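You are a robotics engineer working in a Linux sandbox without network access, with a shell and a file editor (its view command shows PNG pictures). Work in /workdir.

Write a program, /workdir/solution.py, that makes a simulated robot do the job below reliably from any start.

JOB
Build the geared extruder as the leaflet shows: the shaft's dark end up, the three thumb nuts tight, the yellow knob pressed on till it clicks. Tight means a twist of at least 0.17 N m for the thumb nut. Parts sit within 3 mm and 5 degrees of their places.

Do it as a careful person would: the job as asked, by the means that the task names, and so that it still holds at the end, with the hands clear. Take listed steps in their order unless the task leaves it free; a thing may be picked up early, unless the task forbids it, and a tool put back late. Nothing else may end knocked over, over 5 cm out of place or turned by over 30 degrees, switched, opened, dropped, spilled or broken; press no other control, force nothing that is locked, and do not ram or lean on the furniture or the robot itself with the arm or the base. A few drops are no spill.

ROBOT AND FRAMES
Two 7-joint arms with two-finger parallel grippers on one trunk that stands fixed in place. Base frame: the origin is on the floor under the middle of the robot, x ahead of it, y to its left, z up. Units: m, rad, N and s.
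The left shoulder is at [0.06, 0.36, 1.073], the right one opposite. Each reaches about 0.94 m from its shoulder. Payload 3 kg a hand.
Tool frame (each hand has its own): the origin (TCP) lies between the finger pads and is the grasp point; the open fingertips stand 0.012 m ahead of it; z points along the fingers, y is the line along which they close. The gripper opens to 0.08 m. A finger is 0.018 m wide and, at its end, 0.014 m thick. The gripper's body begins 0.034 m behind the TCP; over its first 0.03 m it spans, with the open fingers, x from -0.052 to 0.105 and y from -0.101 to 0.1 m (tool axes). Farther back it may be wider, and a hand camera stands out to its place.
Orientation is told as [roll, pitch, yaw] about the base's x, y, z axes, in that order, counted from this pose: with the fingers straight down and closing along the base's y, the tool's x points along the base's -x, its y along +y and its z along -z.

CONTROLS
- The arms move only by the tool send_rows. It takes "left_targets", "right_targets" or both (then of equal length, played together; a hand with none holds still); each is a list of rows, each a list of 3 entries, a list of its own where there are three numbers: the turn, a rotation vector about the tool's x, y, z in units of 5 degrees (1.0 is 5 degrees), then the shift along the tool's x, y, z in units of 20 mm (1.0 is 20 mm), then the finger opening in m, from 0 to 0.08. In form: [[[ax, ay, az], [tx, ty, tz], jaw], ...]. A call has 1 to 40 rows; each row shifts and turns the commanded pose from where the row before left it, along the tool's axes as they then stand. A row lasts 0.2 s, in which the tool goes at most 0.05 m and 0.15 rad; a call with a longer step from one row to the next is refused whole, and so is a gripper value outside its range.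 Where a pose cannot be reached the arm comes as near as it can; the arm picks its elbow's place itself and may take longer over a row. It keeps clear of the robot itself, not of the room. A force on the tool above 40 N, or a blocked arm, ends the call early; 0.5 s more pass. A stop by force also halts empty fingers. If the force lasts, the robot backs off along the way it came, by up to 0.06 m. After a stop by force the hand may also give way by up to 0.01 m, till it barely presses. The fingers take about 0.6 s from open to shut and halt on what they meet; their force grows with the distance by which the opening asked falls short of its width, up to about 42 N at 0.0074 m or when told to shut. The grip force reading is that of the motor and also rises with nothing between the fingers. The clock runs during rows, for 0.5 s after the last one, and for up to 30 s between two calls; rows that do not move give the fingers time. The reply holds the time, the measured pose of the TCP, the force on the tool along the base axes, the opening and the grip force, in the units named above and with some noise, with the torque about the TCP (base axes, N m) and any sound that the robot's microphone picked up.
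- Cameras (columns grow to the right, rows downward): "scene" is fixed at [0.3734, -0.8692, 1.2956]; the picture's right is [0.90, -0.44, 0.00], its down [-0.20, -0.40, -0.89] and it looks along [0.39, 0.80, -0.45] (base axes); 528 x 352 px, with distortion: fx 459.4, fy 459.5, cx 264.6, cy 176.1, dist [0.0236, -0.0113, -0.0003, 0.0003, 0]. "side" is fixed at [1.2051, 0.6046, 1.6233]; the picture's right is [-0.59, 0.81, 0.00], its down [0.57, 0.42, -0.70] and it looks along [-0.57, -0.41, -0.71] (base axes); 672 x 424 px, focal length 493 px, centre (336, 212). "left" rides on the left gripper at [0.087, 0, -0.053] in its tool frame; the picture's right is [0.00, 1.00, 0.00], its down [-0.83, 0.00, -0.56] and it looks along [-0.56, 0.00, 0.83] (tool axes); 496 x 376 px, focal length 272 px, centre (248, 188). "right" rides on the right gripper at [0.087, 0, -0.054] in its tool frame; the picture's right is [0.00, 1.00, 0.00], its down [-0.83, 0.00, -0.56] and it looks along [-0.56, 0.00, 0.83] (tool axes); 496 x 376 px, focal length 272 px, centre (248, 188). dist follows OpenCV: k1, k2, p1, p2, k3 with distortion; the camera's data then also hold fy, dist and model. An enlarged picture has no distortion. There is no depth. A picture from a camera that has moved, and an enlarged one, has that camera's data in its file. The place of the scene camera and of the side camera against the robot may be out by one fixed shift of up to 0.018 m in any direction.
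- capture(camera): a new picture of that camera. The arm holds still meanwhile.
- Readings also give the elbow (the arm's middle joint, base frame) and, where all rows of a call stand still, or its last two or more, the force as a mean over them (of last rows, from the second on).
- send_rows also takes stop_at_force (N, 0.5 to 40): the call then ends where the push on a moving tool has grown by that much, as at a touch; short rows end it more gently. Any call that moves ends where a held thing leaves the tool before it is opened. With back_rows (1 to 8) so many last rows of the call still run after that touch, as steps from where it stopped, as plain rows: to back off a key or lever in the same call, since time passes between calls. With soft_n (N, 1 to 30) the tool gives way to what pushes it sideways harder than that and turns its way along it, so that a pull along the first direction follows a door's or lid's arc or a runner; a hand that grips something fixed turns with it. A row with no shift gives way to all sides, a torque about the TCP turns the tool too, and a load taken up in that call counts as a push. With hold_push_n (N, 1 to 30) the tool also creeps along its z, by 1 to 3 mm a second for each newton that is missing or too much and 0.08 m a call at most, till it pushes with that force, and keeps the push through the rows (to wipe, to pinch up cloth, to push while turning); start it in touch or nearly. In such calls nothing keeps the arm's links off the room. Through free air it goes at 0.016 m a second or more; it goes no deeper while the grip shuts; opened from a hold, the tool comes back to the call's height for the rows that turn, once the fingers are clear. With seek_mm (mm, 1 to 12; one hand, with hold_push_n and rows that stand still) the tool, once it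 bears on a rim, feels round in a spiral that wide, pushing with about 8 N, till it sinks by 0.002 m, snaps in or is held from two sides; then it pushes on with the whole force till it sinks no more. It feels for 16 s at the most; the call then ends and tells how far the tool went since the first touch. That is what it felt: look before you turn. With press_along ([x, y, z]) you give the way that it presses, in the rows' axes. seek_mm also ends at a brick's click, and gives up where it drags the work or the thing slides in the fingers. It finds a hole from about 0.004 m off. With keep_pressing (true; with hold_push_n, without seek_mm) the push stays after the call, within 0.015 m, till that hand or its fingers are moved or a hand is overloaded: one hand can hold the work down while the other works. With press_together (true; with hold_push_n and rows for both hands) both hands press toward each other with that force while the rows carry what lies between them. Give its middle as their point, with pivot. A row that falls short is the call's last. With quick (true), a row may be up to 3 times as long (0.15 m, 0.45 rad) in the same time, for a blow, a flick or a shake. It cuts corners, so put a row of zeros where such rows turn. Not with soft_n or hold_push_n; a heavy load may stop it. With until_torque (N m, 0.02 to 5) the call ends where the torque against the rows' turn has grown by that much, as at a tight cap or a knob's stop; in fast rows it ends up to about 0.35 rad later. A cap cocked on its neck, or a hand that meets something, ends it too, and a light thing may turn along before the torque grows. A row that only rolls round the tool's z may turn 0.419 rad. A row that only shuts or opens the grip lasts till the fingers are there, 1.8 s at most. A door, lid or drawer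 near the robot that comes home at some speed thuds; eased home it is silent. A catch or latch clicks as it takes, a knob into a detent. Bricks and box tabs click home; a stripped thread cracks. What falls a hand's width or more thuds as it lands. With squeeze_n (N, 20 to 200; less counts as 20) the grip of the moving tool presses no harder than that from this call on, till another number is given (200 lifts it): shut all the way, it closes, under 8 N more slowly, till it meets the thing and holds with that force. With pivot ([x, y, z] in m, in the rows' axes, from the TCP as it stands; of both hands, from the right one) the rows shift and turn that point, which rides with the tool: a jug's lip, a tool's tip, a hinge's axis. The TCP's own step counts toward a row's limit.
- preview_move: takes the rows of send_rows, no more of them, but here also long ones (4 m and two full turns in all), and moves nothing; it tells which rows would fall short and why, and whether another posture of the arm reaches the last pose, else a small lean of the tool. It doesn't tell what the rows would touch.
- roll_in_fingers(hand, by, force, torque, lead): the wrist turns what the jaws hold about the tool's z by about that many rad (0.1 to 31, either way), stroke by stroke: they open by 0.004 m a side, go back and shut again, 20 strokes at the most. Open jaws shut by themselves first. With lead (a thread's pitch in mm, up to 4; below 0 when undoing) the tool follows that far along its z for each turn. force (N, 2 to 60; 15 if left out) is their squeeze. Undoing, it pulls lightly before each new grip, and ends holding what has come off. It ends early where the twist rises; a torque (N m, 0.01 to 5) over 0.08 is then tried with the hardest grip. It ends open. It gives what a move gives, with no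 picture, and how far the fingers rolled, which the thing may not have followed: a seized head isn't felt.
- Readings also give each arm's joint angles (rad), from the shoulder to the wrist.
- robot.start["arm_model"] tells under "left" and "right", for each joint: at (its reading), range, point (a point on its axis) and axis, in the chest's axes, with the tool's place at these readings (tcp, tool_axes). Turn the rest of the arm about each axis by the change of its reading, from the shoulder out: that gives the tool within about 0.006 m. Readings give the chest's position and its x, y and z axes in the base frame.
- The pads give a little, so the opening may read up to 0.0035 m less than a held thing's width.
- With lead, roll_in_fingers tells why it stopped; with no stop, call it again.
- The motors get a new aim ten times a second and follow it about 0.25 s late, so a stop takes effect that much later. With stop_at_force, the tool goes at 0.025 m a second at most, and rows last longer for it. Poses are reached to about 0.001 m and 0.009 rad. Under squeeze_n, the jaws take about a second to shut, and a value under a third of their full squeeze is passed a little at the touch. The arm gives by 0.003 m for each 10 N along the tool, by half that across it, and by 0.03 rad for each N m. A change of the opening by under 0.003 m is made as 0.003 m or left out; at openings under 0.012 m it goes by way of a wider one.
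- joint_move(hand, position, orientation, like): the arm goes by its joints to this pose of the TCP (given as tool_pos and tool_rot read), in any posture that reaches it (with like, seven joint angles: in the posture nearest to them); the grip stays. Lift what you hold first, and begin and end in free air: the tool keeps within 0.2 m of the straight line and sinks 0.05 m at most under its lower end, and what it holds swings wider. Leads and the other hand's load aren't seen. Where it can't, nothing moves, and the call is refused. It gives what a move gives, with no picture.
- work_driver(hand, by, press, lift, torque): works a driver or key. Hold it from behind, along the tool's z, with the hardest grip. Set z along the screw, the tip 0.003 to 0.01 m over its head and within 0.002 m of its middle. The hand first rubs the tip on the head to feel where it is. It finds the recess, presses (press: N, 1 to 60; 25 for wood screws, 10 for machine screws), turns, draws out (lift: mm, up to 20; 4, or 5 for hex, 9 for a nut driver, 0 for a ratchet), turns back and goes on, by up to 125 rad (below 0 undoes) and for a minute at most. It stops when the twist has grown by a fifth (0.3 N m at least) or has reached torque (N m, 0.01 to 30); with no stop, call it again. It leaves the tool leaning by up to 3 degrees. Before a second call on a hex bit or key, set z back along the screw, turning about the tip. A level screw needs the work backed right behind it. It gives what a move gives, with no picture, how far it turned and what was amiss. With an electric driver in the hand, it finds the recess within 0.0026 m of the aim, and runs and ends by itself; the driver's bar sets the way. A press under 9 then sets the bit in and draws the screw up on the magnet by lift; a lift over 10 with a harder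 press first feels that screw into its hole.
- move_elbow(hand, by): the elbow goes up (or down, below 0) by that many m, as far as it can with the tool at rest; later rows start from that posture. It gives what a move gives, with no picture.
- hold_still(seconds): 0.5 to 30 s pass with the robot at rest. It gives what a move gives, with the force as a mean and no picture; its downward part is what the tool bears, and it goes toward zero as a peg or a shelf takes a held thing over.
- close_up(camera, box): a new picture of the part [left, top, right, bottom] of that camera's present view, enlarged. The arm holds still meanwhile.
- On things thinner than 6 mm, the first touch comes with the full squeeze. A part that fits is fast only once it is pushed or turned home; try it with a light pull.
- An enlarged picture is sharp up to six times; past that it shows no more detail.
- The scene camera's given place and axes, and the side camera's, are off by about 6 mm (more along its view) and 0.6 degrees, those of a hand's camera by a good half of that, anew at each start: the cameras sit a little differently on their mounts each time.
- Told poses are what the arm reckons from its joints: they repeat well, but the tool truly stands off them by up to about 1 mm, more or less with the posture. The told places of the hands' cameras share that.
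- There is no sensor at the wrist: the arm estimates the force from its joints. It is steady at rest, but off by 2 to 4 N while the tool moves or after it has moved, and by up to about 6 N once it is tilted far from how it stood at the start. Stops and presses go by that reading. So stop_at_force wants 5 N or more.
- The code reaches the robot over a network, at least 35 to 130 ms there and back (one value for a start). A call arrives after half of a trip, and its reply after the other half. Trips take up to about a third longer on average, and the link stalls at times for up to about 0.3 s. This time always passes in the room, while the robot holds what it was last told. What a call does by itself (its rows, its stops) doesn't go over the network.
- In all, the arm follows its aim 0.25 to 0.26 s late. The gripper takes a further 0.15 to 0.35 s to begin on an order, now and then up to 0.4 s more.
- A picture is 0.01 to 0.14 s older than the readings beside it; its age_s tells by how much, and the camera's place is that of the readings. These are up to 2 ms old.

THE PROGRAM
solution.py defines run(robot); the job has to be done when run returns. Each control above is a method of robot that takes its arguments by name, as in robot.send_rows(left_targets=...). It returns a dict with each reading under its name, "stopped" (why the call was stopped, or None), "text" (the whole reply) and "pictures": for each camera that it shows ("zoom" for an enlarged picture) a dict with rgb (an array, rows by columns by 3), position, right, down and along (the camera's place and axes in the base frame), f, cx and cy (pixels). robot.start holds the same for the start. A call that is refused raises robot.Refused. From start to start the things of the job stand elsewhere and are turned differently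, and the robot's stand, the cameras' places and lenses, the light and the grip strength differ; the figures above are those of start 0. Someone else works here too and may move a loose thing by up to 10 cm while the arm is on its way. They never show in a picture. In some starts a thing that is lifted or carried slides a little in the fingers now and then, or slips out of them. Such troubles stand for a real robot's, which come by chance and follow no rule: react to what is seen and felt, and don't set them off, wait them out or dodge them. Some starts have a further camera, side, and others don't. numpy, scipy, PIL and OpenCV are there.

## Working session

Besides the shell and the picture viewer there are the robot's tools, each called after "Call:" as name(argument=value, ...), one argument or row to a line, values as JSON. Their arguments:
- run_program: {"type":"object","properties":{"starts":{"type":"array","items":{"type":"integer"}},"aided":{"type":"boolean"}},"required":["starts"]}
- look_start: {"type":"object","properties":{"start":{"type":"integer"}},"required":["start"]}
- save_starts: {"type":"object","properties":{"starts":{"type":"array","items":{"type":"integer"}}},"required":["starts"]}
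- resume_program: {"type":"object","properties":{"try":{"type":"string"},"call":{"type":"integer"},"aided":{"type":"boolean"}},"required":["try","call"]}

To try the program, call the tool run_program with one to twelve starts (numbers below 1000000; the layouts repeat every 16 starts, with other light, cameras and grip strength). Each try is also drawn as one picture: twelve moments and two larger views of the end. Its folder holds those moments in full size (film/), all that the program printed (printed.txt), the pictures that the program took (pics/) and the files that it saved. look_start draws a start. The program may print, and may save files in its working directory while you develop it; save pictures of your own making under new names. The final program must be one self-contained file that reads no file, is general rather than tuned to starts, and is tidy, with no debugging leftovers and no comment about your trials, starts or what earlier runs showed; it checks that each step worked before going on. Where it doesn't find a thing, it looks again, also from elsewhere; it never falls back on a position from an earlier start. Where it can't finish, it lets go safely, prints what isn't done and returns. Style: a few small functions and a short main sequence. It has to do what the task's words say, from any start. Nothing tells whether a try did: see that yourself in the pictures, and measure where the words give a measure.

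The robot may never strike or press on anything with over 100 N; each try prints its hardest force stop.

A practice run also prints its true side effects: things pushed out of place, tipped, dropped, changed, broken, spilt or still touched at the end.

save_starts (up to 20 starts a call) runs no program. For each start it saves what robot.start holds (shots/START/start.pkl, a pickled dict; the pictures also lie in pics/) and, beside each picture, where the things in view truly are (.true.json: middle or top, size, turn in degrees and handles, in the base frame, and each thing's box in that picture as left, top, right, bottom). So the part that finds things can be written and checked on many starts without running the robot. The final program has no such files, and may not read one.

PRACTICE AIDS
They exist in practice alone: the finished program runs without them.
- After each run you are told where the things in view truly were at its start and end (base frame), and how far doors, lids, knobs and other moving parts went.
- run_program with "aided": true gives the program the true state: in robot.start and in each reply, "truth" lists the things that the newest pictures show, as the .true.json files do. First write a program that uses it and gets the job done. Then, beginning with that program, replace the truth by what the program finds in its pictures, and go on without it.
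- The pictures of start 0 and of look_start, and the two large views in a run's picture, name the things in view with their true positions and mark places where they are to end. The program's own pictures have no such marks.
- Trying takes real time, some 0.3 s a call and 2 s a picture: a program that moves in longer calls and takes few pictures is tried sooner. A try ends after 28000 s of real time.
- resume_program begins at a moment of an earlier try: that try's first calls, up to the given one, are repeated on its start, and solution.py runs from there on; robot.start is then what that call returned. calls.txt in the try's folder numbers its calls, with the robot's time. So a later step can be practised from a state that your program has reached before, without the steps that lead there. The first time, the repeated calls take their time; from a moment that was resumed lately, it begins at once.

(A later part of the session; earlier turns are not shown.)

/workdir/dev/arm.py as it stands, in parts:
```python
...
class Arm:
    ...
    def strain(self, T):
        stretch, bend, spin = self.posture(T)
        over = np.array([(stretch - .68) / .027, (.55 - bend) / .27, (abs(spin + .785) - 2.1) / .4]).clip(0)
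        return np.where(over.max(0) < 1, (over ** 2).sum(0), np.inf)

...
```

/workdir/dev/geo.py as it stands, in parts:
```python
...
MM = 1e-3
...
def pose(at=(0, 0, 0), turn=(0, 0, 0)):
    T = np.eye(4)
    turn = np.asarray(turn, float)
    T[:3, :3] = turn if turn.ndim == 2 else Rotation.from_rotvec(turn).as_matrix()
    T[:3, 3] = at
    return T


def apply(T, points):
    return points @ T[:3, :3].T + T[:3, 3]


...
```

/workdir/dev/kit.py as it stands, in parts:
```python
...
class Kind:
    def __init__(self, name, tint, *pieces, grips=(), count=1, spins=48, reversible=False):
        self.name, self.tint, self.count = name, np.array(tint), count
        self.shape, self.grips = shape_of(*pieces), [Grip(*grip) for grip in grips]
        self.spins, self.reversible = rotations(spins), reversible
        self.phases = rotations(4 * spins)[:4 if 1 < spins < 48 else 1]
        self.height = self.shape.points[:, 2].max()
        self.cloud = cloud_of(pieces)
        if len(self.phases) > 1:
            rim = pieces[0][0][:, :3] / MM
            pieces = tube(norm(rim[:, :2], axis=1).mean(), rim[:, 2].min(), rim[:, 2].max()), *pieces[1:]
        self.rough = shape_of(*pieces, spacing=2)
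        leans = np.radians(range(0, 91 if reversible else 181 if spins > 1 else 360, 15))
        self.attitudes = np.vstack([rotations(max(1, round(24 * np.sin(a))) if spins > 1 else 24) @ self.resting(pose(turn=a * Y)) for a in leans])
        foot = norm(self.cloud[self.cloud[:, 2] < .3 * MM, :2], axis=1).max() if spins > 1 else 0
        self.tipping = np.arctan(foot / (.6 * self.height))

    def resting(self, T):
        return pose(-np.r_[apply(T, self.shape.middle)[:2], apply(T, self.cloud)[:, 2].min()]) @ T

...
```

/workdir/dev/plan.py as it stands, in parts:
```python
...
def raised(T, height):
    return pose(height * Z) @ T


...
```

```bash
cd /workdir/dev; cat work.py
```

```text
from sight import *
from dbg import note, tell  #D

Seat = namedtuple("Seat", "kind at entry drops tight presses", defaults=(None, ()))
STEPS = [Seat(BEARING, (0, 0, -6), 0, (4,), None, (-2,)),
         Seat(SHAFT, (0, 0, -6), 1, (0,)),
         Seat(GEAR, (0, 0, 1), SHAFT_TOP, (0, 3, 6)),
         Seat(PINION, (-35, 0, 1), 21, (0, 2, 4)),
         Seat(ROLLER, (0, 0, 17), SHAFT_TOP, (0, 3, 6, 10)),
         Seat(SLEEVE, (0, 0, 28), SHAFT_TOP, (0, 3, 6)),
         Seat(SPACER, (-62, 0, 0), POST_TOP, (0, 3, 6)),
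         Seat(IDLER, (24, 0, 0), POST_TOP, (0, 3, 6)),
         Seat(BEARING, (19.7, 0, 18.4), 27.9, (7.5,), None, (-2, 5)),
         Seat(COVER, (0, 0, 36.6), POST_TOP, (0, 2, 4)),
         Seat(BEARING, (0, 0, 39.6), SHAFT_TOP, (4,), 54.2, (5,)),
         *[Seat(NUT, (*at, 45.6), POST_TOP, (5,)) for at in POSTS],
         Seat(KNOB, (0, 0, 48.5), SHAFT_TOP, (0,), 51.5, (-2,))]
HOVER, THREAD_PITCH, FIRST_TURN, LOBE = 75 * MM, MM, np.radians(-55), np.radians(30)


def nearest(poses, T):
    return poses[np.argmin(norm((poses - T)[:, :3, :3], axis=(1, 2)))]


def heading_of(T):
    return np.arctan2(T[1, 0], T[0, 0])


def seat_pose(bench, seat):
    spin = 0
    if seat.kind is PINION:
        gear = heading_of(inv(bench.base.T) @ next(t.T for t in bench.things if t.kind is GEAR))
        spin = ((np.pi - gear) * len(GEAR.spins) - np.pi) / len(PINION.spins)
    return bench.base.T @ pose(np.array(seat.at) * MM, spin * Z)


def plan_move(bench, thing, T, goals, costs, twist=0):
    here, there = (bench.room(apply(P, thing.kind.shape.middle), thing) for P in (T, goals[0]))
    return best_plan(bench.arms, thing.kind, alike(thing.kind, T), here, goals, costs, there, twist)


def plan_to_seat(bench, thing, T, seat):
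    goals = np.vstack([raised(seat_pose(bench, seat) @ thing.kind.spins, h * MM) for h in seat.drops])
    costs = np.repeat(np.linspace(0, 1.4, len(seat.drops)) ** 2, len(thing.kind.spins))
    return plan_move(bench, thing, T, goals, costs, FIRST_TURN if seat.kind is NUT else 0)


def free_spot(bench, thing):
    spots = apply(bench.board, np.array([(x, -152, TABLE_TOP) for x in range(-200, 201, 10)]) * MM)
    taken = np.vstack([apply(t.T, t.kind.cloud) for t in [bench.base, *bench.things] if t is not thing])
    space = norm(spots[:, None, :2] - taken[:, :2], axis=2).min(1)
    return spots[np.argmax(np.minimum(space, .06 + thing.kind.shape.radius) - .05 * abs(spots[:, 1] - thing.middle[1]))]


def plan_to_table(bench, thing, spot):
    kind = thing.kind
    top = thing.T[:3, 2] * (np.sign(thing.T[2, 2]) if kind.reversible else 1)
    tilt, squared = np.arccos(np.clip(top[2], -1, 1)), pose(turn=-np.radians(kind.grips[0].heading) * Z)
    leans = {share * kind.tipping: 3 * share for share in (.55, .3, 0) if share == 0 or tilt > .3}
    if tilt > 2.1:
        leans.update({lean: 8 + 3 * lean for lean in (1.1, 1.35, 1.6)})
    elif tilt > .5 and unit(top[:2])[0] > -.8:
        leans[tilt] = 10
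    goals, costs = [], []
    for (lean, cost), side in product(leans.items(), (1, -1)):
        poses = pose(spot) @ rotations(24) @ kind.resting(pose(turn=side * lean * Y) @ squared)
        if cost > 8:
            cost = cost + 8 * (1 + unit(poses[:, :2, 2])[:, 0])
        elif len(kind.spins) == 1:
            cost = cost + 1 - poses[:, :3, 0] @ bench.base.T[:3, 0]
        goals += list(poses)
        costs += list(cost + np.zeros(24))
    return plan_move(bench, thing, thing.T, np.array(goals), np.array(costs))


def choose_plan(bench, thing, seat):
    direct = plan_to_seat(bench, thing, thing.T, seat)
    if direct and direct.cost < 7:
        return direct, True
    spot = free_spot(bench, thing)
    later, first = plan_to_seat(bench, thing, pose(spot, bench.base.T[:3, :3]), seat), plan_to_table(bench, thing, spot)
    print('   costs', [p and round(float(p.cost), 1) for p in (direct, later, first)])  #D
    if first and later and (not direct or later.cost + first.cost / 2 + 2 < direct.cost):
        return first, False
    if not direct:
        raise Trouble("no way to take it")
    return direct, True


def height_over(arm, goal):
    return (arm.tool - goal)[2, 3]


def glide(arm, goal, careful=(0,), lean=np.zeros(3), force=8):
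    poses, left = [], max(1e-6, (arm.aim - goal)[2, 3])
    while left > 0:
        left -= MM if any(-3 * MM < left - h < 5 * MM for h in careful) else 4 * MM
        poses.append(pose((Z + lean) * max(left, 0)) @ goal)
    return arm.send(arm.rows(poses), stop_at_force=force)


def rise(arm, height, force=20):
    return arm.move(raised(arm.aim, height), step=.004, stop_at_force=force)


def check_grip(bench):
    if bench.hold.arm.width < bench.hold.width - .0045:
        raise Trouble("it is not in the fingers")


def approach(bench, arm, tool, room):
    heights = np.arange(.04, .13, .015)
    clear = room.clearance(np.array([raised(tool, h) for h in heights]), arm.jaw) > .004
    bench.travel(arm, raised(tool, max(heights[1:][~clear[:-1]], default=heights[0])))


def pick(bench, thing, plan):
    arm, grasp, room = plan.arm, plan.grasp, bench.room(thing.middle, thing)
    arm.jaw = min(.08, grasp.width + .04)
    approach(bench, arm, plan.start @ grasp.tool, room)
    T, score = bench.measure(thing, [bench.view(arm, thing.extent(.008))], (.002, .002, .0007, .02, .02, .1), reach=(.006, .006, 0))
    if score < .38:
        raise Trouble("it is not where it was")
    thing.T, start = T, nearest(alike(thing.kind, T), plan.start)
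    tool = start @ grasp.tool
    jaws = np.minimum(.08, grasp.width + 2 * GAP + np.arange(4) * 2 * MM)
    arm.jaw = float(max(jaws, key=lambda jaw: min(room.clearance(tool[None], jaw)[0], 2 * MM) + jaw / 100))
    arm.move(raised(tool, max(.03, height_over(arm, tool) - .01)))
    glide(arm, tool)
    note(arm, 'at grasp', tool)  #D
    if height_over(arm, tool) > 2.5 * MM:
        raise Trouble("the fingers cannot get round it")
    arm.grip(0, squeeze_n=200)
    bench.hold = Hold(arm, thing, inv(arm.tool) @ start, grasp.width)
    rise(arm, .02, 25)
    note(arm, 'lifted', tool)  #D
    check_grip(bench)


def check_hold(bench):
    arm, thing, offset, _ = bench.hold
    check_grip(bench)
    thing.T = arm.tool @ offset
    view = bench.view(arm, thing.extent(.008))
    thing.T = view.tool @ offset
    heights = [raised(thing.T, h * MM) for h in range(-12, 7, 3)]
    T, score = bench.measure(thing, [view], (.0006, .03), reach=(.0015, .0015, .0015), guesses=heights)
    print('   in hand', (inv(view.tool) @ T - offset)[:3, 3] / MM, np.degrees(turn_of(inv(view.tool) @ T @ inv(offset))))  #D
    if score < .3:
        raise Trouble("it sits badly in the fingers")
    thing.T, bench.hold = T, bench.hold._replace(offset=inv(view.tool) @ T)


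def release(bench, opening=2 * GAP):
    arm, thing, offset, width = bench.hold
    thing.T, bench.hold = arm.tool @ offset, None
    arm.grip(width + opening)
    rise(arm, .03, 15)


def set_down(bench, goal):
    arm, _, offset, _ = bench.hold
    bench.travel(arm, raised(goal, .025) @ inv(offset))
    glide(arm, raised(goal, -.0005) @ inv(offset))
    check_grip(bench)
    release(bench, .012)


def look_at_base(bench, arm):
    view, base = bench.view(arm, bench.base.extent(.004)), bench.base.T
    fixed = [t for t in bench.things if t.seated and t.kind in (IDLER, COVER)]
    whole = joined([(t.kind.shape, inv(base) @ t.T) for t in [bench.base, *fixed]])
    others = [(t.kind.shape, t.T) for t in bench.things if t not in fixed and norm(t.middle - bench.base.middle) < .09]
    start = ranked([view], whole, [base], (.005, .005, 0), .6 * MM, others)[0][1]
    T, score = fit([view], whole, start, (.002, .002, .001, .007, .007, .02), FINE, others)
    trace(bench.base, [view], T, score, others, whole)  #D
    if score < .4:
        raise Trouble("the base is not where it was")
    bench.move_base(T)
    return view


def feel_round(arm, depth, axis, wobble):
    centre, turns = arm.aim, np.sqrt(np.arange(1, 29) / 3.5)
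    spiral = np.c_[.9 * MM * turns * np.cos(2 * np.pi * turns), .9 * MM * turns * np.sin(2 * np.pi * turns), wobble * np.sin(np.arange(28))]
    arm.press(10)
    for stretch in np.split(spiral, 7):
        note(arm, 'feel', centre)  #D
        if arm.tool[2, 3] < depth:
            break
        arm.press(6, [pose((x, y, (arm.aim - centre)[2, 3])) @ turned(centre, angle, axis) for x, y, angle in stretch])
    return arm.tool[2, 3] < depth


def slide_down(bench, goal, entry, lean, slack):
    arm, thing, offset, _ = bench.hold
    tool, wobble = goal @ inv(offset), {PINION: .25, IDLER: .02, COVER: .02}.get(thing.kind, 0)
    for _ in range(4):
        glide(arm, tool, (0, entry), lean)
        note(arm, 'slid', tool)  #D
        check_grip(bench)
        if height_over(arm, tool) > slack and not feel_round(arm, max(arm.tool[2, 3] - 3 * MM, tool[2, 3] + slack), goal[:3, 3], wobble):
            return False
        if height_over(arm, tool) < slack:
            return True
        tool = pose(-(Z + lean) * height_over(arm, tool)) @ arm.tool
    return False


def shaft_lean(bench, view):
    shaft = next(t for t in bench.things if t.kind is SHAFT)
    shaft.T = bench.measure(shaft, [view], (.0002, .03))[0]
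    return (apply(shaft.T, SHAFT.height * Z) - apply(bench.base.T, SHAFT_TOP * MM * Z)) * (1, 1, 0)


def insert(bench, goal, seat):
    arm, local = bench.hold.arm, inv(bench.base.T) @ goal
    local[2, 3] = seat.tight * MM if seat.tight else local[2, 3]
    for _ in range(3):
        bench.travel(arm, raised(bench.base.T @ local, HOVER - local[2, 3]) @ inv(bench.hold.offset))
        check_hold(bench)
        view = look_at_base(bench, arm)
        off_axis = shaft_lean(bench, view) / (SHAFT_TOP * MM) if seat.entry == SHAFT_TOP else np.zeros(3)
        goal, entry = pose(off_axis * local[2, 3]) @ bench.base.T @ local, seat.entry * MM - local[2, 3]
        if slide_down(bench, goal, entry, off_axis, .9 * MM if seat.kind is BEARING else 2 * MM):
            return
        if rise(arm, .02, 15) and arm.width > bench.hold.width - .0045:
            return
    raise Trouble("it does not slide on")


def look_at_seat(bench, arm, thing, seat):
    arm.move(raised(arm.aim, max(0, bench.base.T[2, 3] + .095 - arm.aim[2, 3])))
    arm.jaw = min(.08, arm.jaw + .03)
    arm.wait(3)
    home = nearest(alike(seat.kind, seat_pose(bench, seat)), thing.T)
    thing.T, thing.seated = pose(home[:3, 3], thing.T[:3, :3]) if not seat.kind.reversible else seat_pose(bench, seat), True
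    view = look_at_base(bench, arm)
    heights = np.arange(0, seat.entry - seat.at[2] + 2, 3) * MM
    T, score = bench.measure(thing, [view], (.0005, .0005, .002, .04, .04, .1), reach=(0, 0, .0015), guesses=[raised(thing.T, h) for h in heights])
    print('   seated at', (inv(bench.base.T) @ T)[:3, 3] / MM - seat.at)  #D
    if score < .35:
        raise Trouble("it is not in its place")
    thing.T = T
    return (inv(bench.base.T) @ T)[2, 3] - seat.at[2] * MM


def plan_push(bench, thing, seat, offset):
    top = raised(seat_pose(bench, seat), thing.kind.height + (offset < 0 < seat.presses[-1]) * 2.5 * MM)
    pokes = [pose(turn=pitch * Y) @ FINGERS_DOWN @ pose(np.array([7 * np.sign(pitch), side * (offset - 40), -12.4]) * MM)
             for pitch, side in product(np.radians((0, 5, -5, 10, -10)), (1, -1))]
    tools = (top @ rotations(48)[:, None] @ np.array(pokes)).reshape(-1, 4, 4)
    room = bench.room(top[:3, 3], thing)
    options = [(*room.cheapest(raised(tools, 3 * MM), .08, effort(arm, tools, .1), 40), arm) for arm in bench.arms]
    cost, k, arm = min(options, key=lambda option: option[0])
    if k is None:
        raise Trouble("no way to press it")
    print('   push', arm.name, 'cost %.1f' % cost, 'pitch %.0f' % np.degrees(np.pi - tilt_of(tools[k])), 'tcp', (inv(bench.base.T) @ tools[k])[:3, 3] / MM)  #D
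    return arm, inv(bench.base.T) @ tools[k], room


def push_home(bench, thing, seat, force):
    for offset in seat.presses:
        arm, local, room = plan_push(bench, thing, seat, offset)
        arm.jaw = .08
        approach(bench, arm, bench.base.T @ local, room)
        look_at_base(bench, arm)
        glide(arm, raised(bench.base.T @ local, 4 * MM), (0, (thing.T - seat_pose(bench, seat))[2, 3] - 4 * MM))
        arm.shove(force)
        note(arm, 'pushed', bench.base.T @ local)  #D
        arm.move(raised(arm.aim, .045), step=.008)
    return arm


def widest_stroke(bench, thing, seat):
    home, room, best = seat_pose(bench, seat), bench.room(thing.middle, thing), (-np.inf,)
    for pitch, arm in product(PITCHES[abs(PITCHES) < .55], bench.arms):
        deep = [g for g in grasps_of(NUT, NUT.grips[0], pitch) if apply(g.tool, FINGERTIP * Z)[2] < 7 * MM]
        for grasp in deep[:6]:
            tools = home @ rotations(36) @ grasp.tool
            free = arm.strain(tools) < .8
            if free.any():
                free[free] = room.clearance(tools[free], grasp.width + 8 * MM) > 1.5 * MM
            for last in range(36):
                steps = min(np.argmin(np.r_[np.roll(free, -last), False]) - 1, 23)
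                merit = steps - grasp.cost - (pitch / .25) ** 2
                if merit > best[0]:
                    best = merit, arm, grasp, (last + steps) * LOBE / 3, steps * LOBE / 3
    return best[1:]


def stroke(arm, first, axis, angle, jaw):
    sweep = [turned(first, a, axis) for a in np.linspace(0, -angle, int(angle / .28) + 2)]
    for arm.jaw, poses in ((0., sweep[1:]), (jaw, sweep[-2::-1])):
        stopped = arm.send([STILL + [arm.jaw]] + arm.rows(poses, 3), quick=True, squeeze_n=34, steer=False)
        if not arm.jaw and arm.width < NUT.grips[0].width * MM - .0045:
            raise Trouble("the fingers missed the nut")
        if stopped and arm.jaw:
            arm.move(first)


def screw_down(bench, thing, seat):
    arm, grasp, start, span = widest_stroke(bench, thing, seat)
    print('   strokes', arm.name, 'span %.0f' % np.degrees(span), 'pitch %.0f' % np.degrees(np.pi - tilt_of(grasp.tool)), grasp.tool[:3, 3] / MM)  #D
    arm.jaw, phase = grasp.width + .008, None
    tool = seat_pose(bench, seat) @ pose(turn=start * Z) @ grasp.tool
    bench.travel(arm, raised(tool, .03))
    for _ in range(60):
        thing.T, score = bench.measure(thing, [bench.view(arm, thing.extent(.008))], (.001, .001, .001, .01, .01, .2), reach=(0, 0, .003))
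        home, axis = seat_pose(bench, seat), thing.T[:3, 3]
        left, turn = (axis - home[:3, 3])[2], (start - heading_of(inv(home) @ thing.T)) % LOBE
        tell('nut', left / MM, np.degrees(turn), score, (axis - home[:3, 3])[:2] / MM, arm)  #D
        if score < .3:
            raise Trouble("the nut is not on its post")
        if phase is not None and np.cos((turn - phase) * 2 * np.pi / LOBE) > .5:
            break
        phase, angle = turn, max(LOBE, (span - turn) // LOBE * LOBE)
        first = pose((axis - home[:3, 3]) * (1, 1, 0)) @ home @ pose(turn=(start - turn) * Z) @ grasp.tool
        glide(arm, first)
        arm.aim = first
        for _ in range(int(np.clip(left / THREAD_PITCH * 2 * np.pi / angle, 1, 4)) - 1):
            stroke(arm, first, axis, angle, grasp.width + .008)
        stroke(arm, first, axis, max(1.5 * LOBE, angle - LOBE / 2), grasp.width + .008)
    rise(arm, .03)
    return left


def fasten(bench, seat):
    arm, thing, offset, _ = bench.hold
    if seat.kind is NUT:
        axis = (arm.tool @ offset)[:3, 3]
        arm.press(4, [turned(arm.tool, a, axis) for a in np.linspace(0, FIRST_TURN, 12)])
        arm.move(raised(arm.aim, .003))
    if seat.tight:
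        arm.shove(27 if seat.kind is KNOB else 22)
        note(arm, 'shoved', bench.base.T @ pose(np.array(seat.at) * MM) @ inv(offset))  #D
    release(bench)
    return arm


def finish(bench, arm, thing, seat):
    left = look_at_seat(bench, arm, thing, seat)
    if seat.kind is NUT:
        left = screw_down(bench, thing, seat)
    for force in (28, 34) if seat.presses else ():
        if left > 1.2 * MM:
            left = look_at_seat(bench, push_home(bench, thing, seat, force), thing, seat)
    if left > 2 * MM:
        raise Trouble("it stands %.0f mm proud" % (left / MM))


def bring(bench, thing, seat):
    for _ in range(5):
        plan, direct = choose_plan(bench, thing, seat)
        tell('plan', plan, direct, bench, thing)  #D
        pick(bench, thing, plan)
        if direct:
            return insert(bench, plan.goal, seat)
        set_down(bench, plan.goal)
        if tilt_of(plan.goal) > .1 and not inspect(bench, thing):
            break
    raise Trouble("it does not come to stand upright")


def let_go(bench):
    if bench.hold:
        arm, thing, offset, width = bench.hold
        if arm.width > width - .0045:
            set_down(bench, pose(free_spot(bench, thing)) @ thing.kind.resting(arm.tool @ offset))
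        bench.hold = None
    for arm in bench.arms:
        arm.grip(arm.width + .002)
        bench.park(arm)


def find_again(bench, thing):
    thing.seated = False
    if not inspect(bench, thing):
        bench.things.remove(thing)


def mount(bench, seat):
    for _ in range(6):
        if bench.missing(seat.kind):
            survey(bench)
        loose = [t for t in bench.things if t.kind is seat.kind and not t.seated]
        if loose:
            thing = min(loose, key=lambda t: norm(t.middle - bench.base.middle))
            try:
                bring(bench, thing, seat)
                return finish(bench, fasten(bench, seat), thing, seat)
            except Trouble as trouble:
                print("The %s: %s; trying again." % (seat.kind.name, trouble))
                let_go(bench)
                find_again(bench, thing)
    raise Trouble("the %s could not be mounted" % seat.kind.name)
```

```bash
cd /workdir/dev; cat sight.py; cat dbg.py; cat t_plan.py; cat ../solution.py; cat truthy.py; cat lg
```

```text
from bench import *
from scipy.ndimage import gaussian_filter, maximum_filter
from dbg import keep_views  #D

STATIONS = np.arange(-.455, .46, .13)
CELL, CHANCE, SURE = 1.5 * MM, .35, .74
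FLOOR = np.stack(np.broadcast_arrays(*np.meshgrid(np.arange(-.52, .52, CELL), np.arange(-.2, .152, CELL)), BOARD_TOP * MM), -1)
Sighting = namedtuple("Sighting", "weight score T")


def overhead(bench, x, y, z, arm=None):
    arm = arm or bench.arms[int(y <= 0)]
    arm.jaw = .08
    bench.travel(arm, pose((x, y, z), .14 * Y) @ FINGERS_DOWN)
    return arm


def patch(x0, x1, y, width):
    return np.array(list(product((x0, x1), (y - width / 2, y + width / 2), (.75,))))


def find_base(bench):
    for y in (-.05, .05, -.2, .2):
        view = bench.view(overhead(bench, .71, y, 1.04), patch(.68, .92, y, .46))
        guesses = [pose((.8, y, .8), a * Z) for a in np.radians(range(-120, -59, 6))]
        starts = ranked([view], BASE.shape, guesses, (.1, .2, 0), 3 * MM)[:3]
        T, score = max((fit([view], BASE.shape, T, (.006, .006, .01, .01, .01, .1), COARSE) for _, T in starts), key=lambda found: found[1])
        trace(Thing(BASE, T), [view], T, score)  #D
        if score > .5:
            return Thing(BASE, T)
    raise Trouble("the extruder base is not in sight")


def scan(bench):
    views = []
    for y in sorted(STATIONS + bench.base.T[1, 3], key=lambda y: (y < 0, -abs(y))):
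        arm = overhead(bench, .71, y, 1.04)
        views += [bench.view(arm, patch(x0, x1, y, .3)) for x0, x1 in ((.6, .8), (.76, .97))]
    return views


def spots_of(kind, views, floor):
    clue = seen = 0
    for view in views:
        uv = view.project(floor + 4 * MM * Z).astype(np.float32)
        flat = cv2.remap(view.log, uv, None, cv2.INTER_LINEAR, borderMode=cv2.BORDER_REPLICATE)
        slope = (cv2.Sobel(flat, -1, 1, 0) + 1j * cv2.Sobel(flat, -1, 0, 1)) / 8
        energy = (abs(slope) ** 2).sum(2)
        soft = energy + .06 ** 2
        corner = gaussian_filter(energy / soft, 3) - abs(gaussian_filter((slope ** 2).sum(2) / soft, 3))
        clue, seen = clue + corner * view.holds(uv, 8) * np.sqrt(kind.likeness(flat)), seen + view.holds(uv, 8)
    clue = gaussian_filter(clue * (seen > 1) / np.maximum(seen, 1), kind.shape.radius / 3 / CELL)
    peaks = (clue == maximum_filter(clue, 11)) & (clue > 0)
    return floor[peaks][np.argsort(-clue[peaks])]


def best_fit(bench, views, kind, guesses, reach):
    others = bench.neighbours(Thing(kind, guesses[0]))
    blurs = [blur for blur in COARSE if .5 <= blur <= max(1, kind.shape.radius / .011)]

    def sighting(T, lean, bonus=1):
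        T, score = fit(views, kind.shape, T, (.003, .003, .003, lean, lean, .1), blurs, others)
        cloud = apply(inv(bench.board) @ T, kind.cloud)
        sunk = max(depth_in(BOARD[1][None], cloud).max(), TABLE_TOP * MM - cloud[:, 2].min())
        colours = np.vstack([v.colours(kind.shape, T) for v in views])
        likeness = kind.likeness(colours.mean(0)) if len(colours) else 0
        score *= np.clip(2.5 - sunk / .0025, 0, 1) * min(1, likeness / .2)
        length = np.mean([v.outline(kind.shape, T, others)[3].sum() for v in views])
        return Sighting(bonus * (score - CHANCE) * length * likeness ** .5, score, T)

    rough = ranked(views[:3], kind.rough, guesses, (reach, reach, .0105), max(reach / 12, kind.shape.radius / 25))
    rough = [T for _, T in rough[:10]] + [T for _, T in rough[10:] if tilt_of(T) < .1][:1]
    phased = [ranked(views[:3], kind.shape, T @ kind.phases, (.002, .002, .002), .6 * MM)[0] for T in rough]
    guesses = [T for _, T in sorted(phased, key=lambda found: -found[0])]
    found = [sighting(T, .15) for T in guesses[:4]] + [sighting(T, .001, 1.15) for T in guesses if tilt_of(T) < .1][:1]
    return max(found, key=lambda s: (s.score > CHANCE, s.weight))


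def locate(bench, views, kind, spot, reach):
    guesses = pose(spot) @ kind.attitudes
    level = best_fit(bench, views, kind, guesses[abs(guesses[:, 2, 2]) > .99], reach)
    return level if level.score > SURE else best_fit(bench, views, kind, guesses, reach)


def examine(bench, thing, views):
    spot = np.r_[thing.middle[:2], max(apply(thing.T, thing.kind.cloud)[:, 2].min(), bench.base.T[2, 3] + BOARD_TOP * MM)]
    return locate(bench, views, thing.kind, spot, .009)


def inspect(bench, thing):
    x, y, _ = thing.middle
    arm, x = bench.arms[int(y <= 0)], min(x, .8)
    stands = [(x - .1, y - .07), (x, y), (x - .1, y + .07)]
    views = [bench.view(overhead(bench, *stand, bench.base.T[2, 3] + .12, arm), thing.extent(.016))
             for stand in stands[::1 if arm.tool[1, 3] < y else -1]]
    found = examine(bench, thing, views)
    keep_views(thing, views, found, 0, bench.neighbours(thing))  #D
    thing.T = found.T
    return found.score > .55 and found.weight > 16


def is_taken(bench, point):
    return any(norm((apply(t.T, t.kind.cloud) - point)[:, :2], axis=1).min() < .006 for t in [bench.base, *bench.things])


def sightings(bench, kind, views):
    spots = spots_of(kind, views, apply(bench.board, FLOOR))
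    for _ in range(4):
        spots, found = [spot for spot in spots if not is_taken(bench, spot)], []
        while spots and len(found) < kind.count + 5 and sum(s.score > SURE - .04 and tilt_of(s.T) < .2 for s in found) < bench.missing(kind):
            spot = spots.pop(0)
            near = sorted((v for v in views if v.holds(v.project(spot), 10)), key=lambda v: norm(v.project(spot) - v.centre))[:4]
            if near:
                found.append(locate(bench, near, kind, spot, kind.shape.radius))
        yield from (Thing(kind, s.T) for s in sorted(found, key=lambda s: -s.weight) if s.score > .42)


def survey(bench):
    views = scan(bench)
    keep_views(bench.base, views)  #D
    for kind in KINDS:
        for thing in sightings(bench, kind, views) if bench.missing(kind) else ():
            if not is_taken(bench, thing.middle) and inspect(bench, thing) and all(norm(thing.middle - p) > .01 for p in bench.decoys):
                bench.things.append(thing)
                if not bench.missing(kind):
                    break
import os
for k in ('OMP_NUM_THREADS','OPENBLAS_NUM_THREADS'): os.environ[k]='1'
import sys; sys.path.insert(0,'/workdir/dev')
import pickle, numpy as np, cv2
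from PIL import Image
def load(n): return pickle.load(open(n+'.pkl','rb'))
def camT(c):
    from scipy.spatial.transform import Rotation
    T=np.eye(4); T[:3,:3]=Rotation.from_matrix(np.c_[c['right'],c['down'],c['along']]).as_matrix(); T[:3,3]=c['position']; return T
def overlay(view,items,s=2,gain=1.3,rot=True,text=None,others=()):
    im=cv2.resize(np.clip(view.rgb*float(gain),0,255).astype('u1'),None,fx=s,fy=s,interpolation=cv2.INTER_CUBIC)
    for j,(shape,T) in enumerate(items):
        k,uv,al,w=view.outline(shape,T,others)[:4]
        for p in uv: cv2.circle(im,tuple(np.round(((p+.5)*s-.5)*16).astype(int)),int(8*s**.7),[(255,0,255),(0,255,0),(0,128,255)][j%3],-1,cv2.LINE_AA,4)
    im=np.ascontiguousarray(im[::-1,::-1]) if rot else im
    if text: cv2.putText(im,text,(4,16),0,.55,(0,0,0),3); cv2.putText(im,text,(4,16),0,.55,(255,255,255),1)
    return im
def tile(ims,out='/workdir/pics/a.png',cols=3):
    w=max(i.shape[1] for i in ims); h=max(i.shape[0] for i in ims)
    W=np.zeros((h*((len(ims)+cols-1)//cols),w*cols,3),'u1')
    for k,i in enumerate(ims): W[h*(k//cols):h*(k//cols)+i.shape[0],w*(k%cols):w*(k%cols)+i.shape[1]]=i
    Image.fromarray(W).save(out)
def tune(G,build,params,views,Ts,fixed=(),rounds=6,blurs=(.5,.5,.3,.3,.2,.2,.12,.12,.12,.12),pose_spread=(.004,.05)):
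    """refine the dimensions of a parametric shape; every view has its own pose"""
    params=dict(params); free=[k for k in params if k not in fixed]
    for blur in blurs:
        S=build(**params); n=len(free); A=np.eye(n)/(1.)**2; b=np.zeros(n); D=[]
        from scipy.spatial import cKDTree
        for key in free:
            S2=build(**{**params,key:params[key]+.02})
            _,i=cKDTree(np.c_[S2.points,S2.tangents*1e-3,S2.n1*1e-3,S2.n2*1e-3]).query(np.c_[S.points,S.tangents*1e-3,S.n1*1e-3,S.n2*1e-3])
            d=S2.points[i]-S.points; d-=S.tangents*np.sum(d*S.tangents,1)[:,None]; d[np.linalg.norm(d,axis=1)>1e-4]=0
            D.append(d/.02)
        D=np.array(D); keep=[]; sc=[]
        for v,T in zip(views,Ts):
            k=v.outline(S,T)[0]; J,m,w,hit,tot=G.normal_terms(v,S,T,blur*1e-3)[:5]; sc.append(hit/tot)
            Jp=np.einsum('pnk,nk->np',D[:,k]@T[:3,:3].T,J[:,:3])
            H=J.T@(J*w[:,None])+np.diag(np.repeat(pose_spread,3)**-2.); B=J.T@(Jp*w[:,None]); g=J.T@(w*m); Hi=np.linalg.inv(H)
            A+=Jp.T@(Jp*w[:,None])-B.T@Hi@B; b+=Jp.T@(w*m)-B.T@Hi@g; keep.append((Hi,B,g))
        x=np.linalg.solve(A,b)
        for j,key in enumerate(free): params[key]+=x[j]
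        Ts=[G.nudged(T,Hi@(g-B@x)) for T,(Hi,B,g) in zip(Ts,keep)]
    sd=np.sqrt(np.diag(np.linalg.inv(A)))
    print({k:'%.2f(%.2f)'%(params[k],s) for k,s in zip(free,sd)},np.round(sc,2))
    return params,Ts
def keep(arm,name,*a):
    c=dict(arm.picture(*a)); c['hand']=arm.name; c['tool']=arm.tool; c['width']=arm.width; c['mount']=arm.mount
    pickle.dump(c,open(name+'.pkl','wb')); Image.fromarray(c['rgb']).save(name+'.png'); return c
def show(arm,tag=''):
    r=arm.reading; h=arm.name
    print(tag,'t%.0f'%r['time_s'],np.round(np.array(r[h+'_tool_pos'])*1e3,1),r[h+'_tool_rot'],'F',r[h+'_force'],'T',r[h+'_wrist_torque'],'w',r[h+'_width'],r[h+'_grasp_force'],r['stopped'] or '')
COUNT=[0]
def trace(thing,views,T,score,others=(),shape=None):
    import geo as G
    COUNT[0]+=1; v=views[-1]; v.others=others
    name='f%03d_%s'%(COUNT[0],thing.kind.name.split()[-1])
    print('    %s score %.2f moved %s turned %s at %s tilt %.1f'%(name,score,np.round((T-thing.T)[:3,3]*1e3,2),np.round(np.degrees(G.turn_of(T@np.linalg.inv(thing.T))),1),np.round(T[:3,3]*1e3,1),np.degrees(np.arccos(min(1,T[2,2])))))
    Image.fromarray(overlay(v,[(shape or thing.kind.shape,T)],s=1,text=name+' %.2f'%score,others=others)).save(name+'.jpg',quality=90)
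class Spy:
    def __init__(s,robot,verbose=True): s.robot=robot; s.start=robot.start; s.Refused=robot.Refused; s.n=0; s.last=robot.start; s.verbose=verbose
    def __getattr__(s,name):
        def f(**kw):
            r=getattr(s.robot,name)(**kw); s.n+=1
            if 'time_s' in r: s.last=r
            if 'time_s' in r:
                ex=[l for l in r['text'].splitlines() if not l.startswith(('time_s','left_','right_','chest','stopped','left j','right j','stops so far')) and name!='close_up']
                if ex: print('    [call %d says: %s]'%(s.n,' | '.join(ex)[:300]))
            if r.get('stopped'): print('    [call %d stopped: %s]'%(s.n,r['stopped'].replace('the force on the tool changed by as much as was asked','force').split('; the commanded')[0]))
            return r
        return f
def checkpoint(b,robot,name):
    pickle.dump(dict(call=robot.n,trims=[a.trim for a in b.arms],mounts=[a.mount for a in b.arms],lens=[a.lens for a in b.arms],jaws=[a.jaw for a in b.arms],base=b.base.T,heading=b.heading,things=[(t.kind.name,t.T,t.seated) for t in b.things],last=robot.last),open('ck_%s.pkl'%name,'wb'))
    print('== checkpoint',name,'call',robot.n,'t %.0f'%robot.last['time_s'])

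cv2.setNumThreads(1)
def restore(robot,path):
    import work as W
    c=pickle.load(open(path,'rb')); robot=Spy(robot); robot.n=c['call']
    st=dict(c['last']); st.update({k:v for k,v in robot.start.items() if k!='pictures'}); s0=pickle.load(open('/workdir/shots/0/start.pkl','rb'))
    st['arm_model']=s0['arm_model']; st['pictures']=dict(zip(('left','right'),c['lens'])); robot.start=robot.last=st
    b=W.Bench(robot); K={k.name:k for k in W.KINDS}
    for a,t,m,j in zip(b.arms,c['trims'],c['mounts'],c['jaws']): a.trim,a.mount,a.jaw=t,m,j
    b.base=W.Thing(W.BASE,c['base']); b.heading=c.get('heading')
    for n,T,s in c['things']: t=W.Thing(K[n],T); t.seated=s; b.things.append(t)
    return robot,b

def note(arm,tag,ref):
    import geo as G
    r=arm.reading; h=arm.name; t=r.get('text',''); t=t[:t.index('time_s')].strip() if 'time_s' in t else ''
    print('   %-8s'%tag,np.round((arm.tool-ref)[:3,3]*1e3,1),np.round(np.degrees(G.turn_of(arm.tool@np.linalg.inv(ref))),1),'F',r[h+'_force'],'w',r[h+'_width'],'c%d t%.0f'%(arm.robot.n,r['time_s']),{k:v for k,v in r.items() if 'sound' in k} or '')
def pack(v): return dict(rgb=v.rgb,T=v.T,f=v.f,cx=v.centre[0]+.5,cy=v.centre[1]+.5,tool=v.tool)
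def unpack(c):
    import bench as B
    v=B.View(c,c['T'].copy()); v.tool=c['tool']; v.blockers=[(B.fingers(.08),v.tool)]; return v

def crop(v,shape,T,text,others=(),size=200):
    im=overlay(v,[(shape,T)],s=1,others=others); h,w=im.shape[:2]; im=cv2.resize(im[:,(w-h)//2:(w+h)//2],(size,size),interpolation=cv2.INTER_AREA); cv2.putText(im,text,(2,12),0,.4,(255,255,255),1); return im
def keep_views(thing,views,found=None,likeness=0,others=()):
    import geo as G
    COUNT[0]+=1; name='v%03d_%s'%(COUNT[0],thing.kind.name.split()[-1] if found else 'scan')
    pickle.dump(dict(views=[pack(v) for v in views],T=thing.T,base=thing.T,kind=thing.kind.name,found=found and tuple(found)),open(name+'.pkl','wb'))
    if found:
        T=found.T; print('    %s score %.2f like %.2f weight %.0f at %s tilt %.1f low %.1f'%(name,found.score,likeness,found.weight,np.round(G.apply(T,thing.kind.shape.middle)*1e3,1),np.degrees(np.arccos(min(1,T[2,2]))),G.apply(T,thing.kind.cloud)[:,2].min()*1e3-740))
        Image.fromarray(np.hstack([crop(v,thing.kind.shape,T,name+' %.2f'%found.score,others) for v in views])).save(name+'.jpg',quality=90)
def tell(what,*a):
    import geo as G
    if what=='plan':
        plan,direct,bench,thing=a; T=plan.grasp.tool; tl=np.linalg.inv(bench.base.T)@plan.goal@T; deg=lambda M:np.degrees(np.arccos(np.clip(M[2,2],-1,1)))
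        print(thing.kind.name,'direct' if direct else 'staging',plan.arm.name,'cost %.1f g %.1f'%(plan.cost,plan.grasp.cost),'tilt %.0f>%.0f'%(deg(plan.start),deg(plan.goal)),'lean %.0f>%.0f'%(180-deg(plan.start@T),180-deg(plan.goal@T)),'w%.0f tcp'%(plan.grasp.width*1e3),np.round(T[:3,3]*1e3,1),'z %.1f'%((np.linalg.inv(bench.base.T)@plan.goal)[2,3]*1e3),'closing %.0f'%np.degrees(np.arctan2(tl[1,1],tl[0,1])),'call',getattr(plan.arm.robot,'n',0),'cpu %.0f'%__import__('time').process_time())
    else: print('   nut left %.2f phase %.1f score %.2f'%a[:3],np.round(a[3],1),'c%d t%.0f'%(a[4].robot.n,a[4].reading['time_s']),__import__('time').strftime('%X'))
import sys,time
from dbg import *
from work import *
from truthy import *
np.set_printoptions(precision=1,suppress=True,linewidth=170)
REST={NUT:58,PINION:106,KNOB:57,SPACER:90}
def world(s):
    b=Bench(Robot(s)); K={k.name:k for k in KINDS}; L=layout(s)
    cover=[t for t in L if t['name']=='bearing cover'][0]; b.base=Thing(BASE,pose([.795,cover['centre'][1]+.209,.798],-np.pi/2*Z))
    for n,T,_,_ in pickle.load(open('/tmp/ref%d.pkl'%s,'rb')):
        k=K[n]; t=min((t for t in L if NAMES[t['name']] is k),key=lambda t:norm(t['centre']-T[:3,3])); tilt=t['tilt']
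        if tilt==0 or (tilt==180 and k.reversible): T=pose(turn=heading_of(T)*Z)
        elif len(k.spins)>1:
            h=np.arctan2(T[1,2],T[0,2]); T=pose(turn=h*Z)@pose(turn=np.radians(tilt)*Y)@pose(turn=-np.radians(k.grips[0].heading)*Z)
        T=pose(np.array(t['centre'])*(1,1,0)+t['foot_top_z'][0]*Z)@k.resting(T); b.things.append(Thing(k,T))
    return b
if __name__=='__main__':
  only=sys.argv[1].split(',')
  for s in map(int,sys.argv[2:]):
    b=world(s); print('layout',s,b.base.T[:3,3]*1e3)
    for seat in STEPS:
        thing=min((t for t in b.things if t.kind is seat.kind and not t.seated), key=lambda t: norm(t.middle - b.base.middle))
        for _ in range(4 if 'all' in only or thing.kind.name.split()[-1] in only or ('odd' in only and tilt_of(thing.T)>.05) else 0):
            try: plan,direct=choose_plan(b,thing,seat)
            except Trouble as e: print(thing.kind.name,'NO PLAN',np.degrees(tilt_of(thing.T))); break
            tell('plan',plan,direct,b,thing); thing.T=plan.goal
            if direct: break
            k=thing.kind; h=np.arctan2(thing.T[1,2],thing.T[0,2]); spot=np.r_[thing.middle[:2],.74]
            if tilt_of(thing.T)>.9 and k in REST: thing.T=pose(spot,h*Z)@k.resting(pose(turn=np.radians(REST[k])*Y)@pose(turn=-np.radians(k.grips[0].heading)*Z))
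            elif tilt_of(thing.T)<.7: thing.T=pose(spot)@k.resting(pose(turn=heading_of(thing.T)*Z))
        thing.T=seat_pose(b,seat); thing.seated=True
        if 'all' in only or 'push' in only:
            for o in seat.presses:
                try: plan_push(b,thing,seat,o)
                except Trouble as e: print(e)
            if seat.kind is NUT: arm,g,st,sp=widest_stroke(b,thing,seat); print('   strokes',arm.name,'span %.0f'%np.degrees(sp),'pitch %.0f'%np.degrees(np.pi-tilt_of(g.tool)),g.tool[:3,3]/MM,'g %.1f'%g.cost)
import sys,time; sys.path.insert(0,'/workdir/dev')
from dbg import *
from work import *
np.set_printoptions(precision=2,suppress=True,linewidth=190)
def run(robot):
    sys.stdout=open('log.txt','w',buffering=1); print(time.strftime('%X'))
    robot=Spy(robot); b=Bench(robot)
    b.base=find_base(b)
    for a in b.arms[::-1]: b.calibrate(a)
    b.heading=b.base.T[:3,:3]
    survey(b); print('missing',[k.name for k in KINDS if b.missing(k)])
    checkpoint(b,robot,0); print(time.strftime('%X'),time.process_time())
import json,glob,pickle
from plan import *
NAMES={'sealed bearing':BEARING,'drive shaft':SHAFT,'large gear':GEAR,'pinion':PINION,'brass drive roller':ROLLER,'nylon sleeve':SLEEVE,'idler bridge':IDLER,'long spacer':SPACER,'bearing cover':COVER,'thumb nut':NUT,'feed knob':KNOB,'extruder base':BASE}
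def layout(s):
    T={}
    for f in glob.glob(f'/workdir/shots/{s%16}/pics/*.true.json'):
        for t in json.load(open(f))['things']: T[(t['name'],tuple(t['centre']))]=t
    return [t for t in T.values() if t['name'] in NAMES]
def rough(t):
    k=NAMES[t['name']]; R=pose(turn=np.radians(t['yaw'])*Z)
    m=k.shape.middle if k is not BASE else np.array([-.019,0,.002])
    return k,pose(np.array(t['centre'])-R[:3,:3]@m,R[:3,:3])
class Robot:
    def __init__(s,n): s.start=pickle.load(open(f'/workdir/shots/{n%16}/start.pkl','rb'))
#!/bin/bash
# compact log view: lg RUN [from-pattern]
sed -n "/${2:-checkpoint 0 }/,\$p" /workdir/runs/$1/log.txt | grep -v "_base score 0.[6-9]\|^wall\|at grasp\|stopped: stopped in row\|stops so far" | sed 's/ turned \[[^]]*\] at \[[^]]*\]//; s/  */ /g' | cut -c1-170
```

```bash
cd /workdir/dev; python - <<'E'
import re
s=open('kit.py').read()
s=s.replace("foot = norm(self.cloud[self.cloud[:, 2] < .3 * MM, :2], axis=1).max() if spins > 1 else 0","foot = norm(self.shape.points[self.shape.points[:, 2] < .3 * MM, :2], axis=1).max() if spins > 1 else 0")
s=s.replace("apply(T, self.cloud)[:, 2].min()]) @ T","apply(T, self.shape.points)[:, 2].min()]) @ T")
open('kit.py','w').write(s)
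E
time python t_plan.py all 5 2>&1 | tail -50
```

```text
layout 5 [795. -15. 798.]
   costs [8.2, 7.2, 2.6]
bearing direct left cost 8.2 g 5.1 tilt 0>0 lean 29>29 w22 tcp [ 1.5  0.  18.8] z -2.0 closing 112 call 0 cpu 9
   push right cost 0.4 pitch 0 tcp [ -0.  -42.   13.4]
shaft direct left cost 1.5 g 0.9 tilt 0>0 lean 16>16 w8 tcp [-0.9  0.  51.4] z -6.0 closing 142 call 0 cpu 9
large gear direct left cost 3.9 g 2.4 tilt 0>0 lean 12>12 w20 tcp [-0.1  0.  24.7] z 1.0 closing -177 call 0 cpu 10
   costs [None, 2.4, None]
pinion NO PLAN 104.0
brass roller direct left cost 2.9 g 1.4 tilt 0>0 lean 16>16 w14 tcp [-0.9  0.  17.1] z 20.0 closing 172 call 0 cpu 12
nylon sleeve direct left cost 3.1 g 1.2 tilt 0>0 lean 16>16 w14 tcp [-3.4  0.  12.9] z 31.0 closing 135 call 0 cpu 12
long spacer direct right cost 1.9 g 0.9 tilt 0>0 lean 22>22 w14 tcp [-2.1  0.  33.5] z 0.0 closing -135 call 0 cpu 12
idler bridge direct right cost 3.7 g 1.1 tilt 48>0 lean 21>29 w70 tcp [ 6.  -0.  38.8] z 0.0 closing -90 call 0 cpu 13
   costs [None, 7.2, 2.7]
bearing staging left cost 2.7 g 2.0 tilt 0>0 lean 0>0 w22 tcp [ 0.   0.  15.2] z -58.0 closing 30 call 0 cpu 19
   costs [7.2, 7.2, 3.1]
bearing direct right cost 7.2 g 3.6 tilt 0>0 lean 8>8 w22 tcp [ 5.8  0.  16.3] z 25.9 closing 142 call 0 cpu 26
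   push right cost 0.4 pitch 0 tcp [ 19.7 -42.   40.3]
   push right cost 2.6 pitch 5 tcp [ 51.1 -16.6  38.4]
cover direct right cost 4.3 g 1.5 tilt 0>0 lean 29>29 w18 tcp [-25.   -0.   11.2] z 36.6 closing -90 call 0 cpu 26
   costs [7.3, 6.9, 2.7]
bearing direct left cost 7.3 g 4.9 tilt 0>0 lean 16>16 w22 tcp [ 4.1  0.  18. ] z 43.6 closing 135 call 0 cpu 32
   push right cost 3.3 pitch 0 tcp [  9.1 -33.8  59. ]
Traceback (most recent call last):
  File "/workdir/dev/t_plan.py", line 24, in <module>
    try: plan,direct=choose_plan(b,thing,seat)
                     ~~~~~~~~~~~^^^^^^^^^^^^^^
  File "/workdir/dev/work.py", line 77, in choose_plan
    direct = plan_to_seat(bench, thing, thing.T, seat)
  File "/workdir/dev/work.py", line 45, in plan_to_seat
    return plan_move(bench, thing, T, goals, costs, FIRST_TURN if seat.kind is NUT else 0)
  File "/workdir/dev/work.py", line 39, in plan_move
    return best_plan(bench.arms, thing.kind, alike(thing.kind, T), here, goals, costs, there, twist)
  File "/workdir/dev/plan.py", line 96, in best_plan
    places = goal_costs + effort(arm, goals @ tool, .55, twist)
                          ~~~~~~^^^^^^^^^^^^^^^^^^^^^^^^^^^^^^^
  File "/workdir/dev/plan.py", line 84, in effort
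    others = [raised(tools[fair], .06)] + [tools[fair].copy()] * (twist != 0)
                                          ~~~~~~~~~~~~~~~~~~~~~^~~~~~~~~~~~~~
TypeError: can't multiply sequence by non-int of type 'numpy.bool'
real	0m32.734s
user	0m32.417s
sys	0m0.124s
```

```bash
cd /workdir/dev; python - <<'E'
s=open('plan.py').read()
s=s.replace("""        others = [raised(tools[fair], .06)] + [tools[fair].copy()] * (twist != 0)
        others[-1][:, :3, :3] = pose(turn=twist * Z)[:3, :3] @ others[-1][:, :3, :3]
        costs[fair] += arm.strain(np.array([tools[fair], *others])).max(0)
""","""        twisted = tools[fair]
        twisted[:, :3, :3] = pose(turn=twist * Z)[:3, :3] @ twisted[:, :3, :3]
        costs[fair] += arm.strain(np.array([tools[fair], raised(tools[fair], .06), twisted])).max(0)
""")
open('plan.py','w').write(s)
E
(python t_plan.py odd 0 1 2 3 4 5 > /tmp/o1.txt 2>&1 &  python t_plan.py odd 6 9 10 11 12 13 14 15 > /tmp/o2.txt 2>&1; wait); cat /tmp/o1.txt /tmp/o2.txt | cut -c1-150
```

```text
layout 0 [795. -15. 798.]
large gear direct left cost 3.9 g 2.7 tilt 7>0 lean 9>16 w20 tcp [-1.6  0.  25.1] z 1.0 closing 8 call 0 cpu 1
knob direct left cost 5.5 g 2.1 tilt 59>0 lean 15>44 w25 tcp [ 8.   3.3 21.2] z 48.5 closing 22 call 0 cpu 2
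layout 1 [ 795. -115.  798.]
   costs [7.1, 2.3, 3.8]
large gear staging left cost 3.8 g 2.7 tilt 7>0 lean 16>22 w20 tcp [ 2.1  0.  23.9] z -58.0 closing 105 call 0 cpu 3
large gear direct right cost 2.3 g 1.5 tilt 0>0 lean 0>0 w20 tcp [ 0.   0.  23.1] z 4.0 closing 172 call 0 cpu 4
idler bridge direct right cost 3.5 g 1.2 tilt 50>0 lean 50>0 w70 tcp [ 0.   0.  39.5] z 0.0 closing -90 call 0 cpu 5
layout 2 [ 795. -115.  798.]
large gear direct left cost 7.0 g 3.5 tilt 6>0 lean 31>36 w20 tcp [-2.3  0.  26. ] z 1.0 closing 121 call 0 cpu 5
idler bridge direct right cost 3.5 g 1.0 tilt 48>0 lean 27>22 w70 tcp [ 2.1 -0.  40.5] z 0.0 closing -90 call 0 cpu 5
layout 3 [795.  85. 798.]
idler bridge direct right cost 5.6 g 2.5 tilt 48>0 lean 27>22 w14 tcp [  4.6 -28.   40.5] z 0.0 closing -90 call 0 cpu 5
   costs [None, 1.1, None]
thumb nut NO PLAN 180.0
layout 4 [ 795. -115.  798.]
large gear direct right cost 2.5 g 1.7 tilt 14>0 lean 10>4 w20 tcp [-0.9  0.  23.7] z 4.0 closing 172 call 0 cpu 6
layout 5 [795. -15. 798.]
   costs [None, 2.4, None]
pinion NO PLAN 104.0
idler bridge direct right cost 3.7 g 1.1 tilt 48>0 lean 21>29 w70 tcp [ 6.  -0.  38.8] z 0.0 closing -90 call 0 cpu 8
   costs [None, 1.2, None]
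thumb nut NO PLAN 41.0
layout 6 [795. -15. 798.]
   costs [10.4, 1.1, 14.3]
long spacer staging right cost 14.3 g 2.0 tilt 90>90 lean 16>16 w14 tcp [11.9  0.  16.8] z -51.0 closing 180 call 0 cpu 2
long spacer direct left cost 5.7 g 2.0 tilt 90>0 lean 46>44 w14 tcp [-11.1   0.   26.8] z 0.0 closing 105 call 0 cpu 2
idler bridge direct right cost 4.3 g 1.2 tilt 74>0 lean 58>16 w70 tcp [ 3.4 -0.  40. ] z 0.0 closing -90 call 0 cpu 3
thumb nut direct right cost 5.5 g 2.4 tilt 58>0 lean 50>8 w23 tcp [-6.5 -1.7 20.4] z 50.6 closing -165 call 0 cpu 3
thumb nut direct right cost 3.9 g 1.9 tilt 62>0 lean 33>29 w23 tcp [-8.2 -2.2 18.1] z 50.6 closing -135 call 0 cpu 3
layout 9 [795. -15. 798.]
thumb nut direct right cost 1.7 g 1.1 tilt 16>0 lean 12>4 w23 tcp [ 1.6  0.4 17.4] z 50.6 closing -135 call 0 cpu 3
layout 10 [795. -65. 798.]
thumb nut direct right cost 6.9 g 3.1 tilt 16>0 lean 17>29 w23 tcp [ 1.4  0.4 23.8] z 50.6 closing -75 call 0 cpu 3
layout 11 [795. -65. 798.]
   costs [None, 2.6, None]
pinion NO PLAN 105.00000000000001
idler bridge direct right cost 4.4 g 0.9 tilt 47>0 lean 9>44 w70 tcp [ 6.1  0.  33.8] z 0.0 closing 90 call 0 cpu 5
layout 12 [795. -15. 798.]
   costs [None, 2.4, None]
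pinion NO PLAN 103.0
layout 13 [795.  35. 798.]
   costs [None, 1.8, None]
pinion NO PLAN 105.99999999999999
   costs [None, 1.3, None]
thumb nut NO PLAN 16.99999999999999
   costs [None, 1.2, None]
thumb nut NO PLAN 47.0
layout 14 [795. -15. 798.]
knob direct left cost 4.5 g 1.8 tilt 54>0 lean 10>44 w25 tcp [ 5.6  2.3 22.7] z 48.5 closing 22 call 0 cpu 7
layout 15 [ 795. -115.  798.]
   costs [10.8, 1.1, 14.9]
long spacer staging right cost 14.9 g 2.6 tilt 90>90 lean 16>16 w14 tcp [11.9  0.  28.8] z -51.0 closing 180 call 0 cpu 8
long spacer direct left cost 5.7 g 2.0 tilt 90>0 lean 46>44 w14 tcp [-11.1   0.   26.8] z 0.0 closing 112 call 0 cpu 8
thumb nut direct right cost 1.7 g 1.1 tilt 16>0 lean 8>8 w23 tcp [ 0.7  0.2 17.9] z 50.6 closing -135 call 0 cpu 8
knob direct right cost 2.7 g 2.2 tilt 7>0 lean 1>8 w25 tcp [ 5.3  2.2 19.5] z 48.5 closing 158 call 0 cpu 9
```

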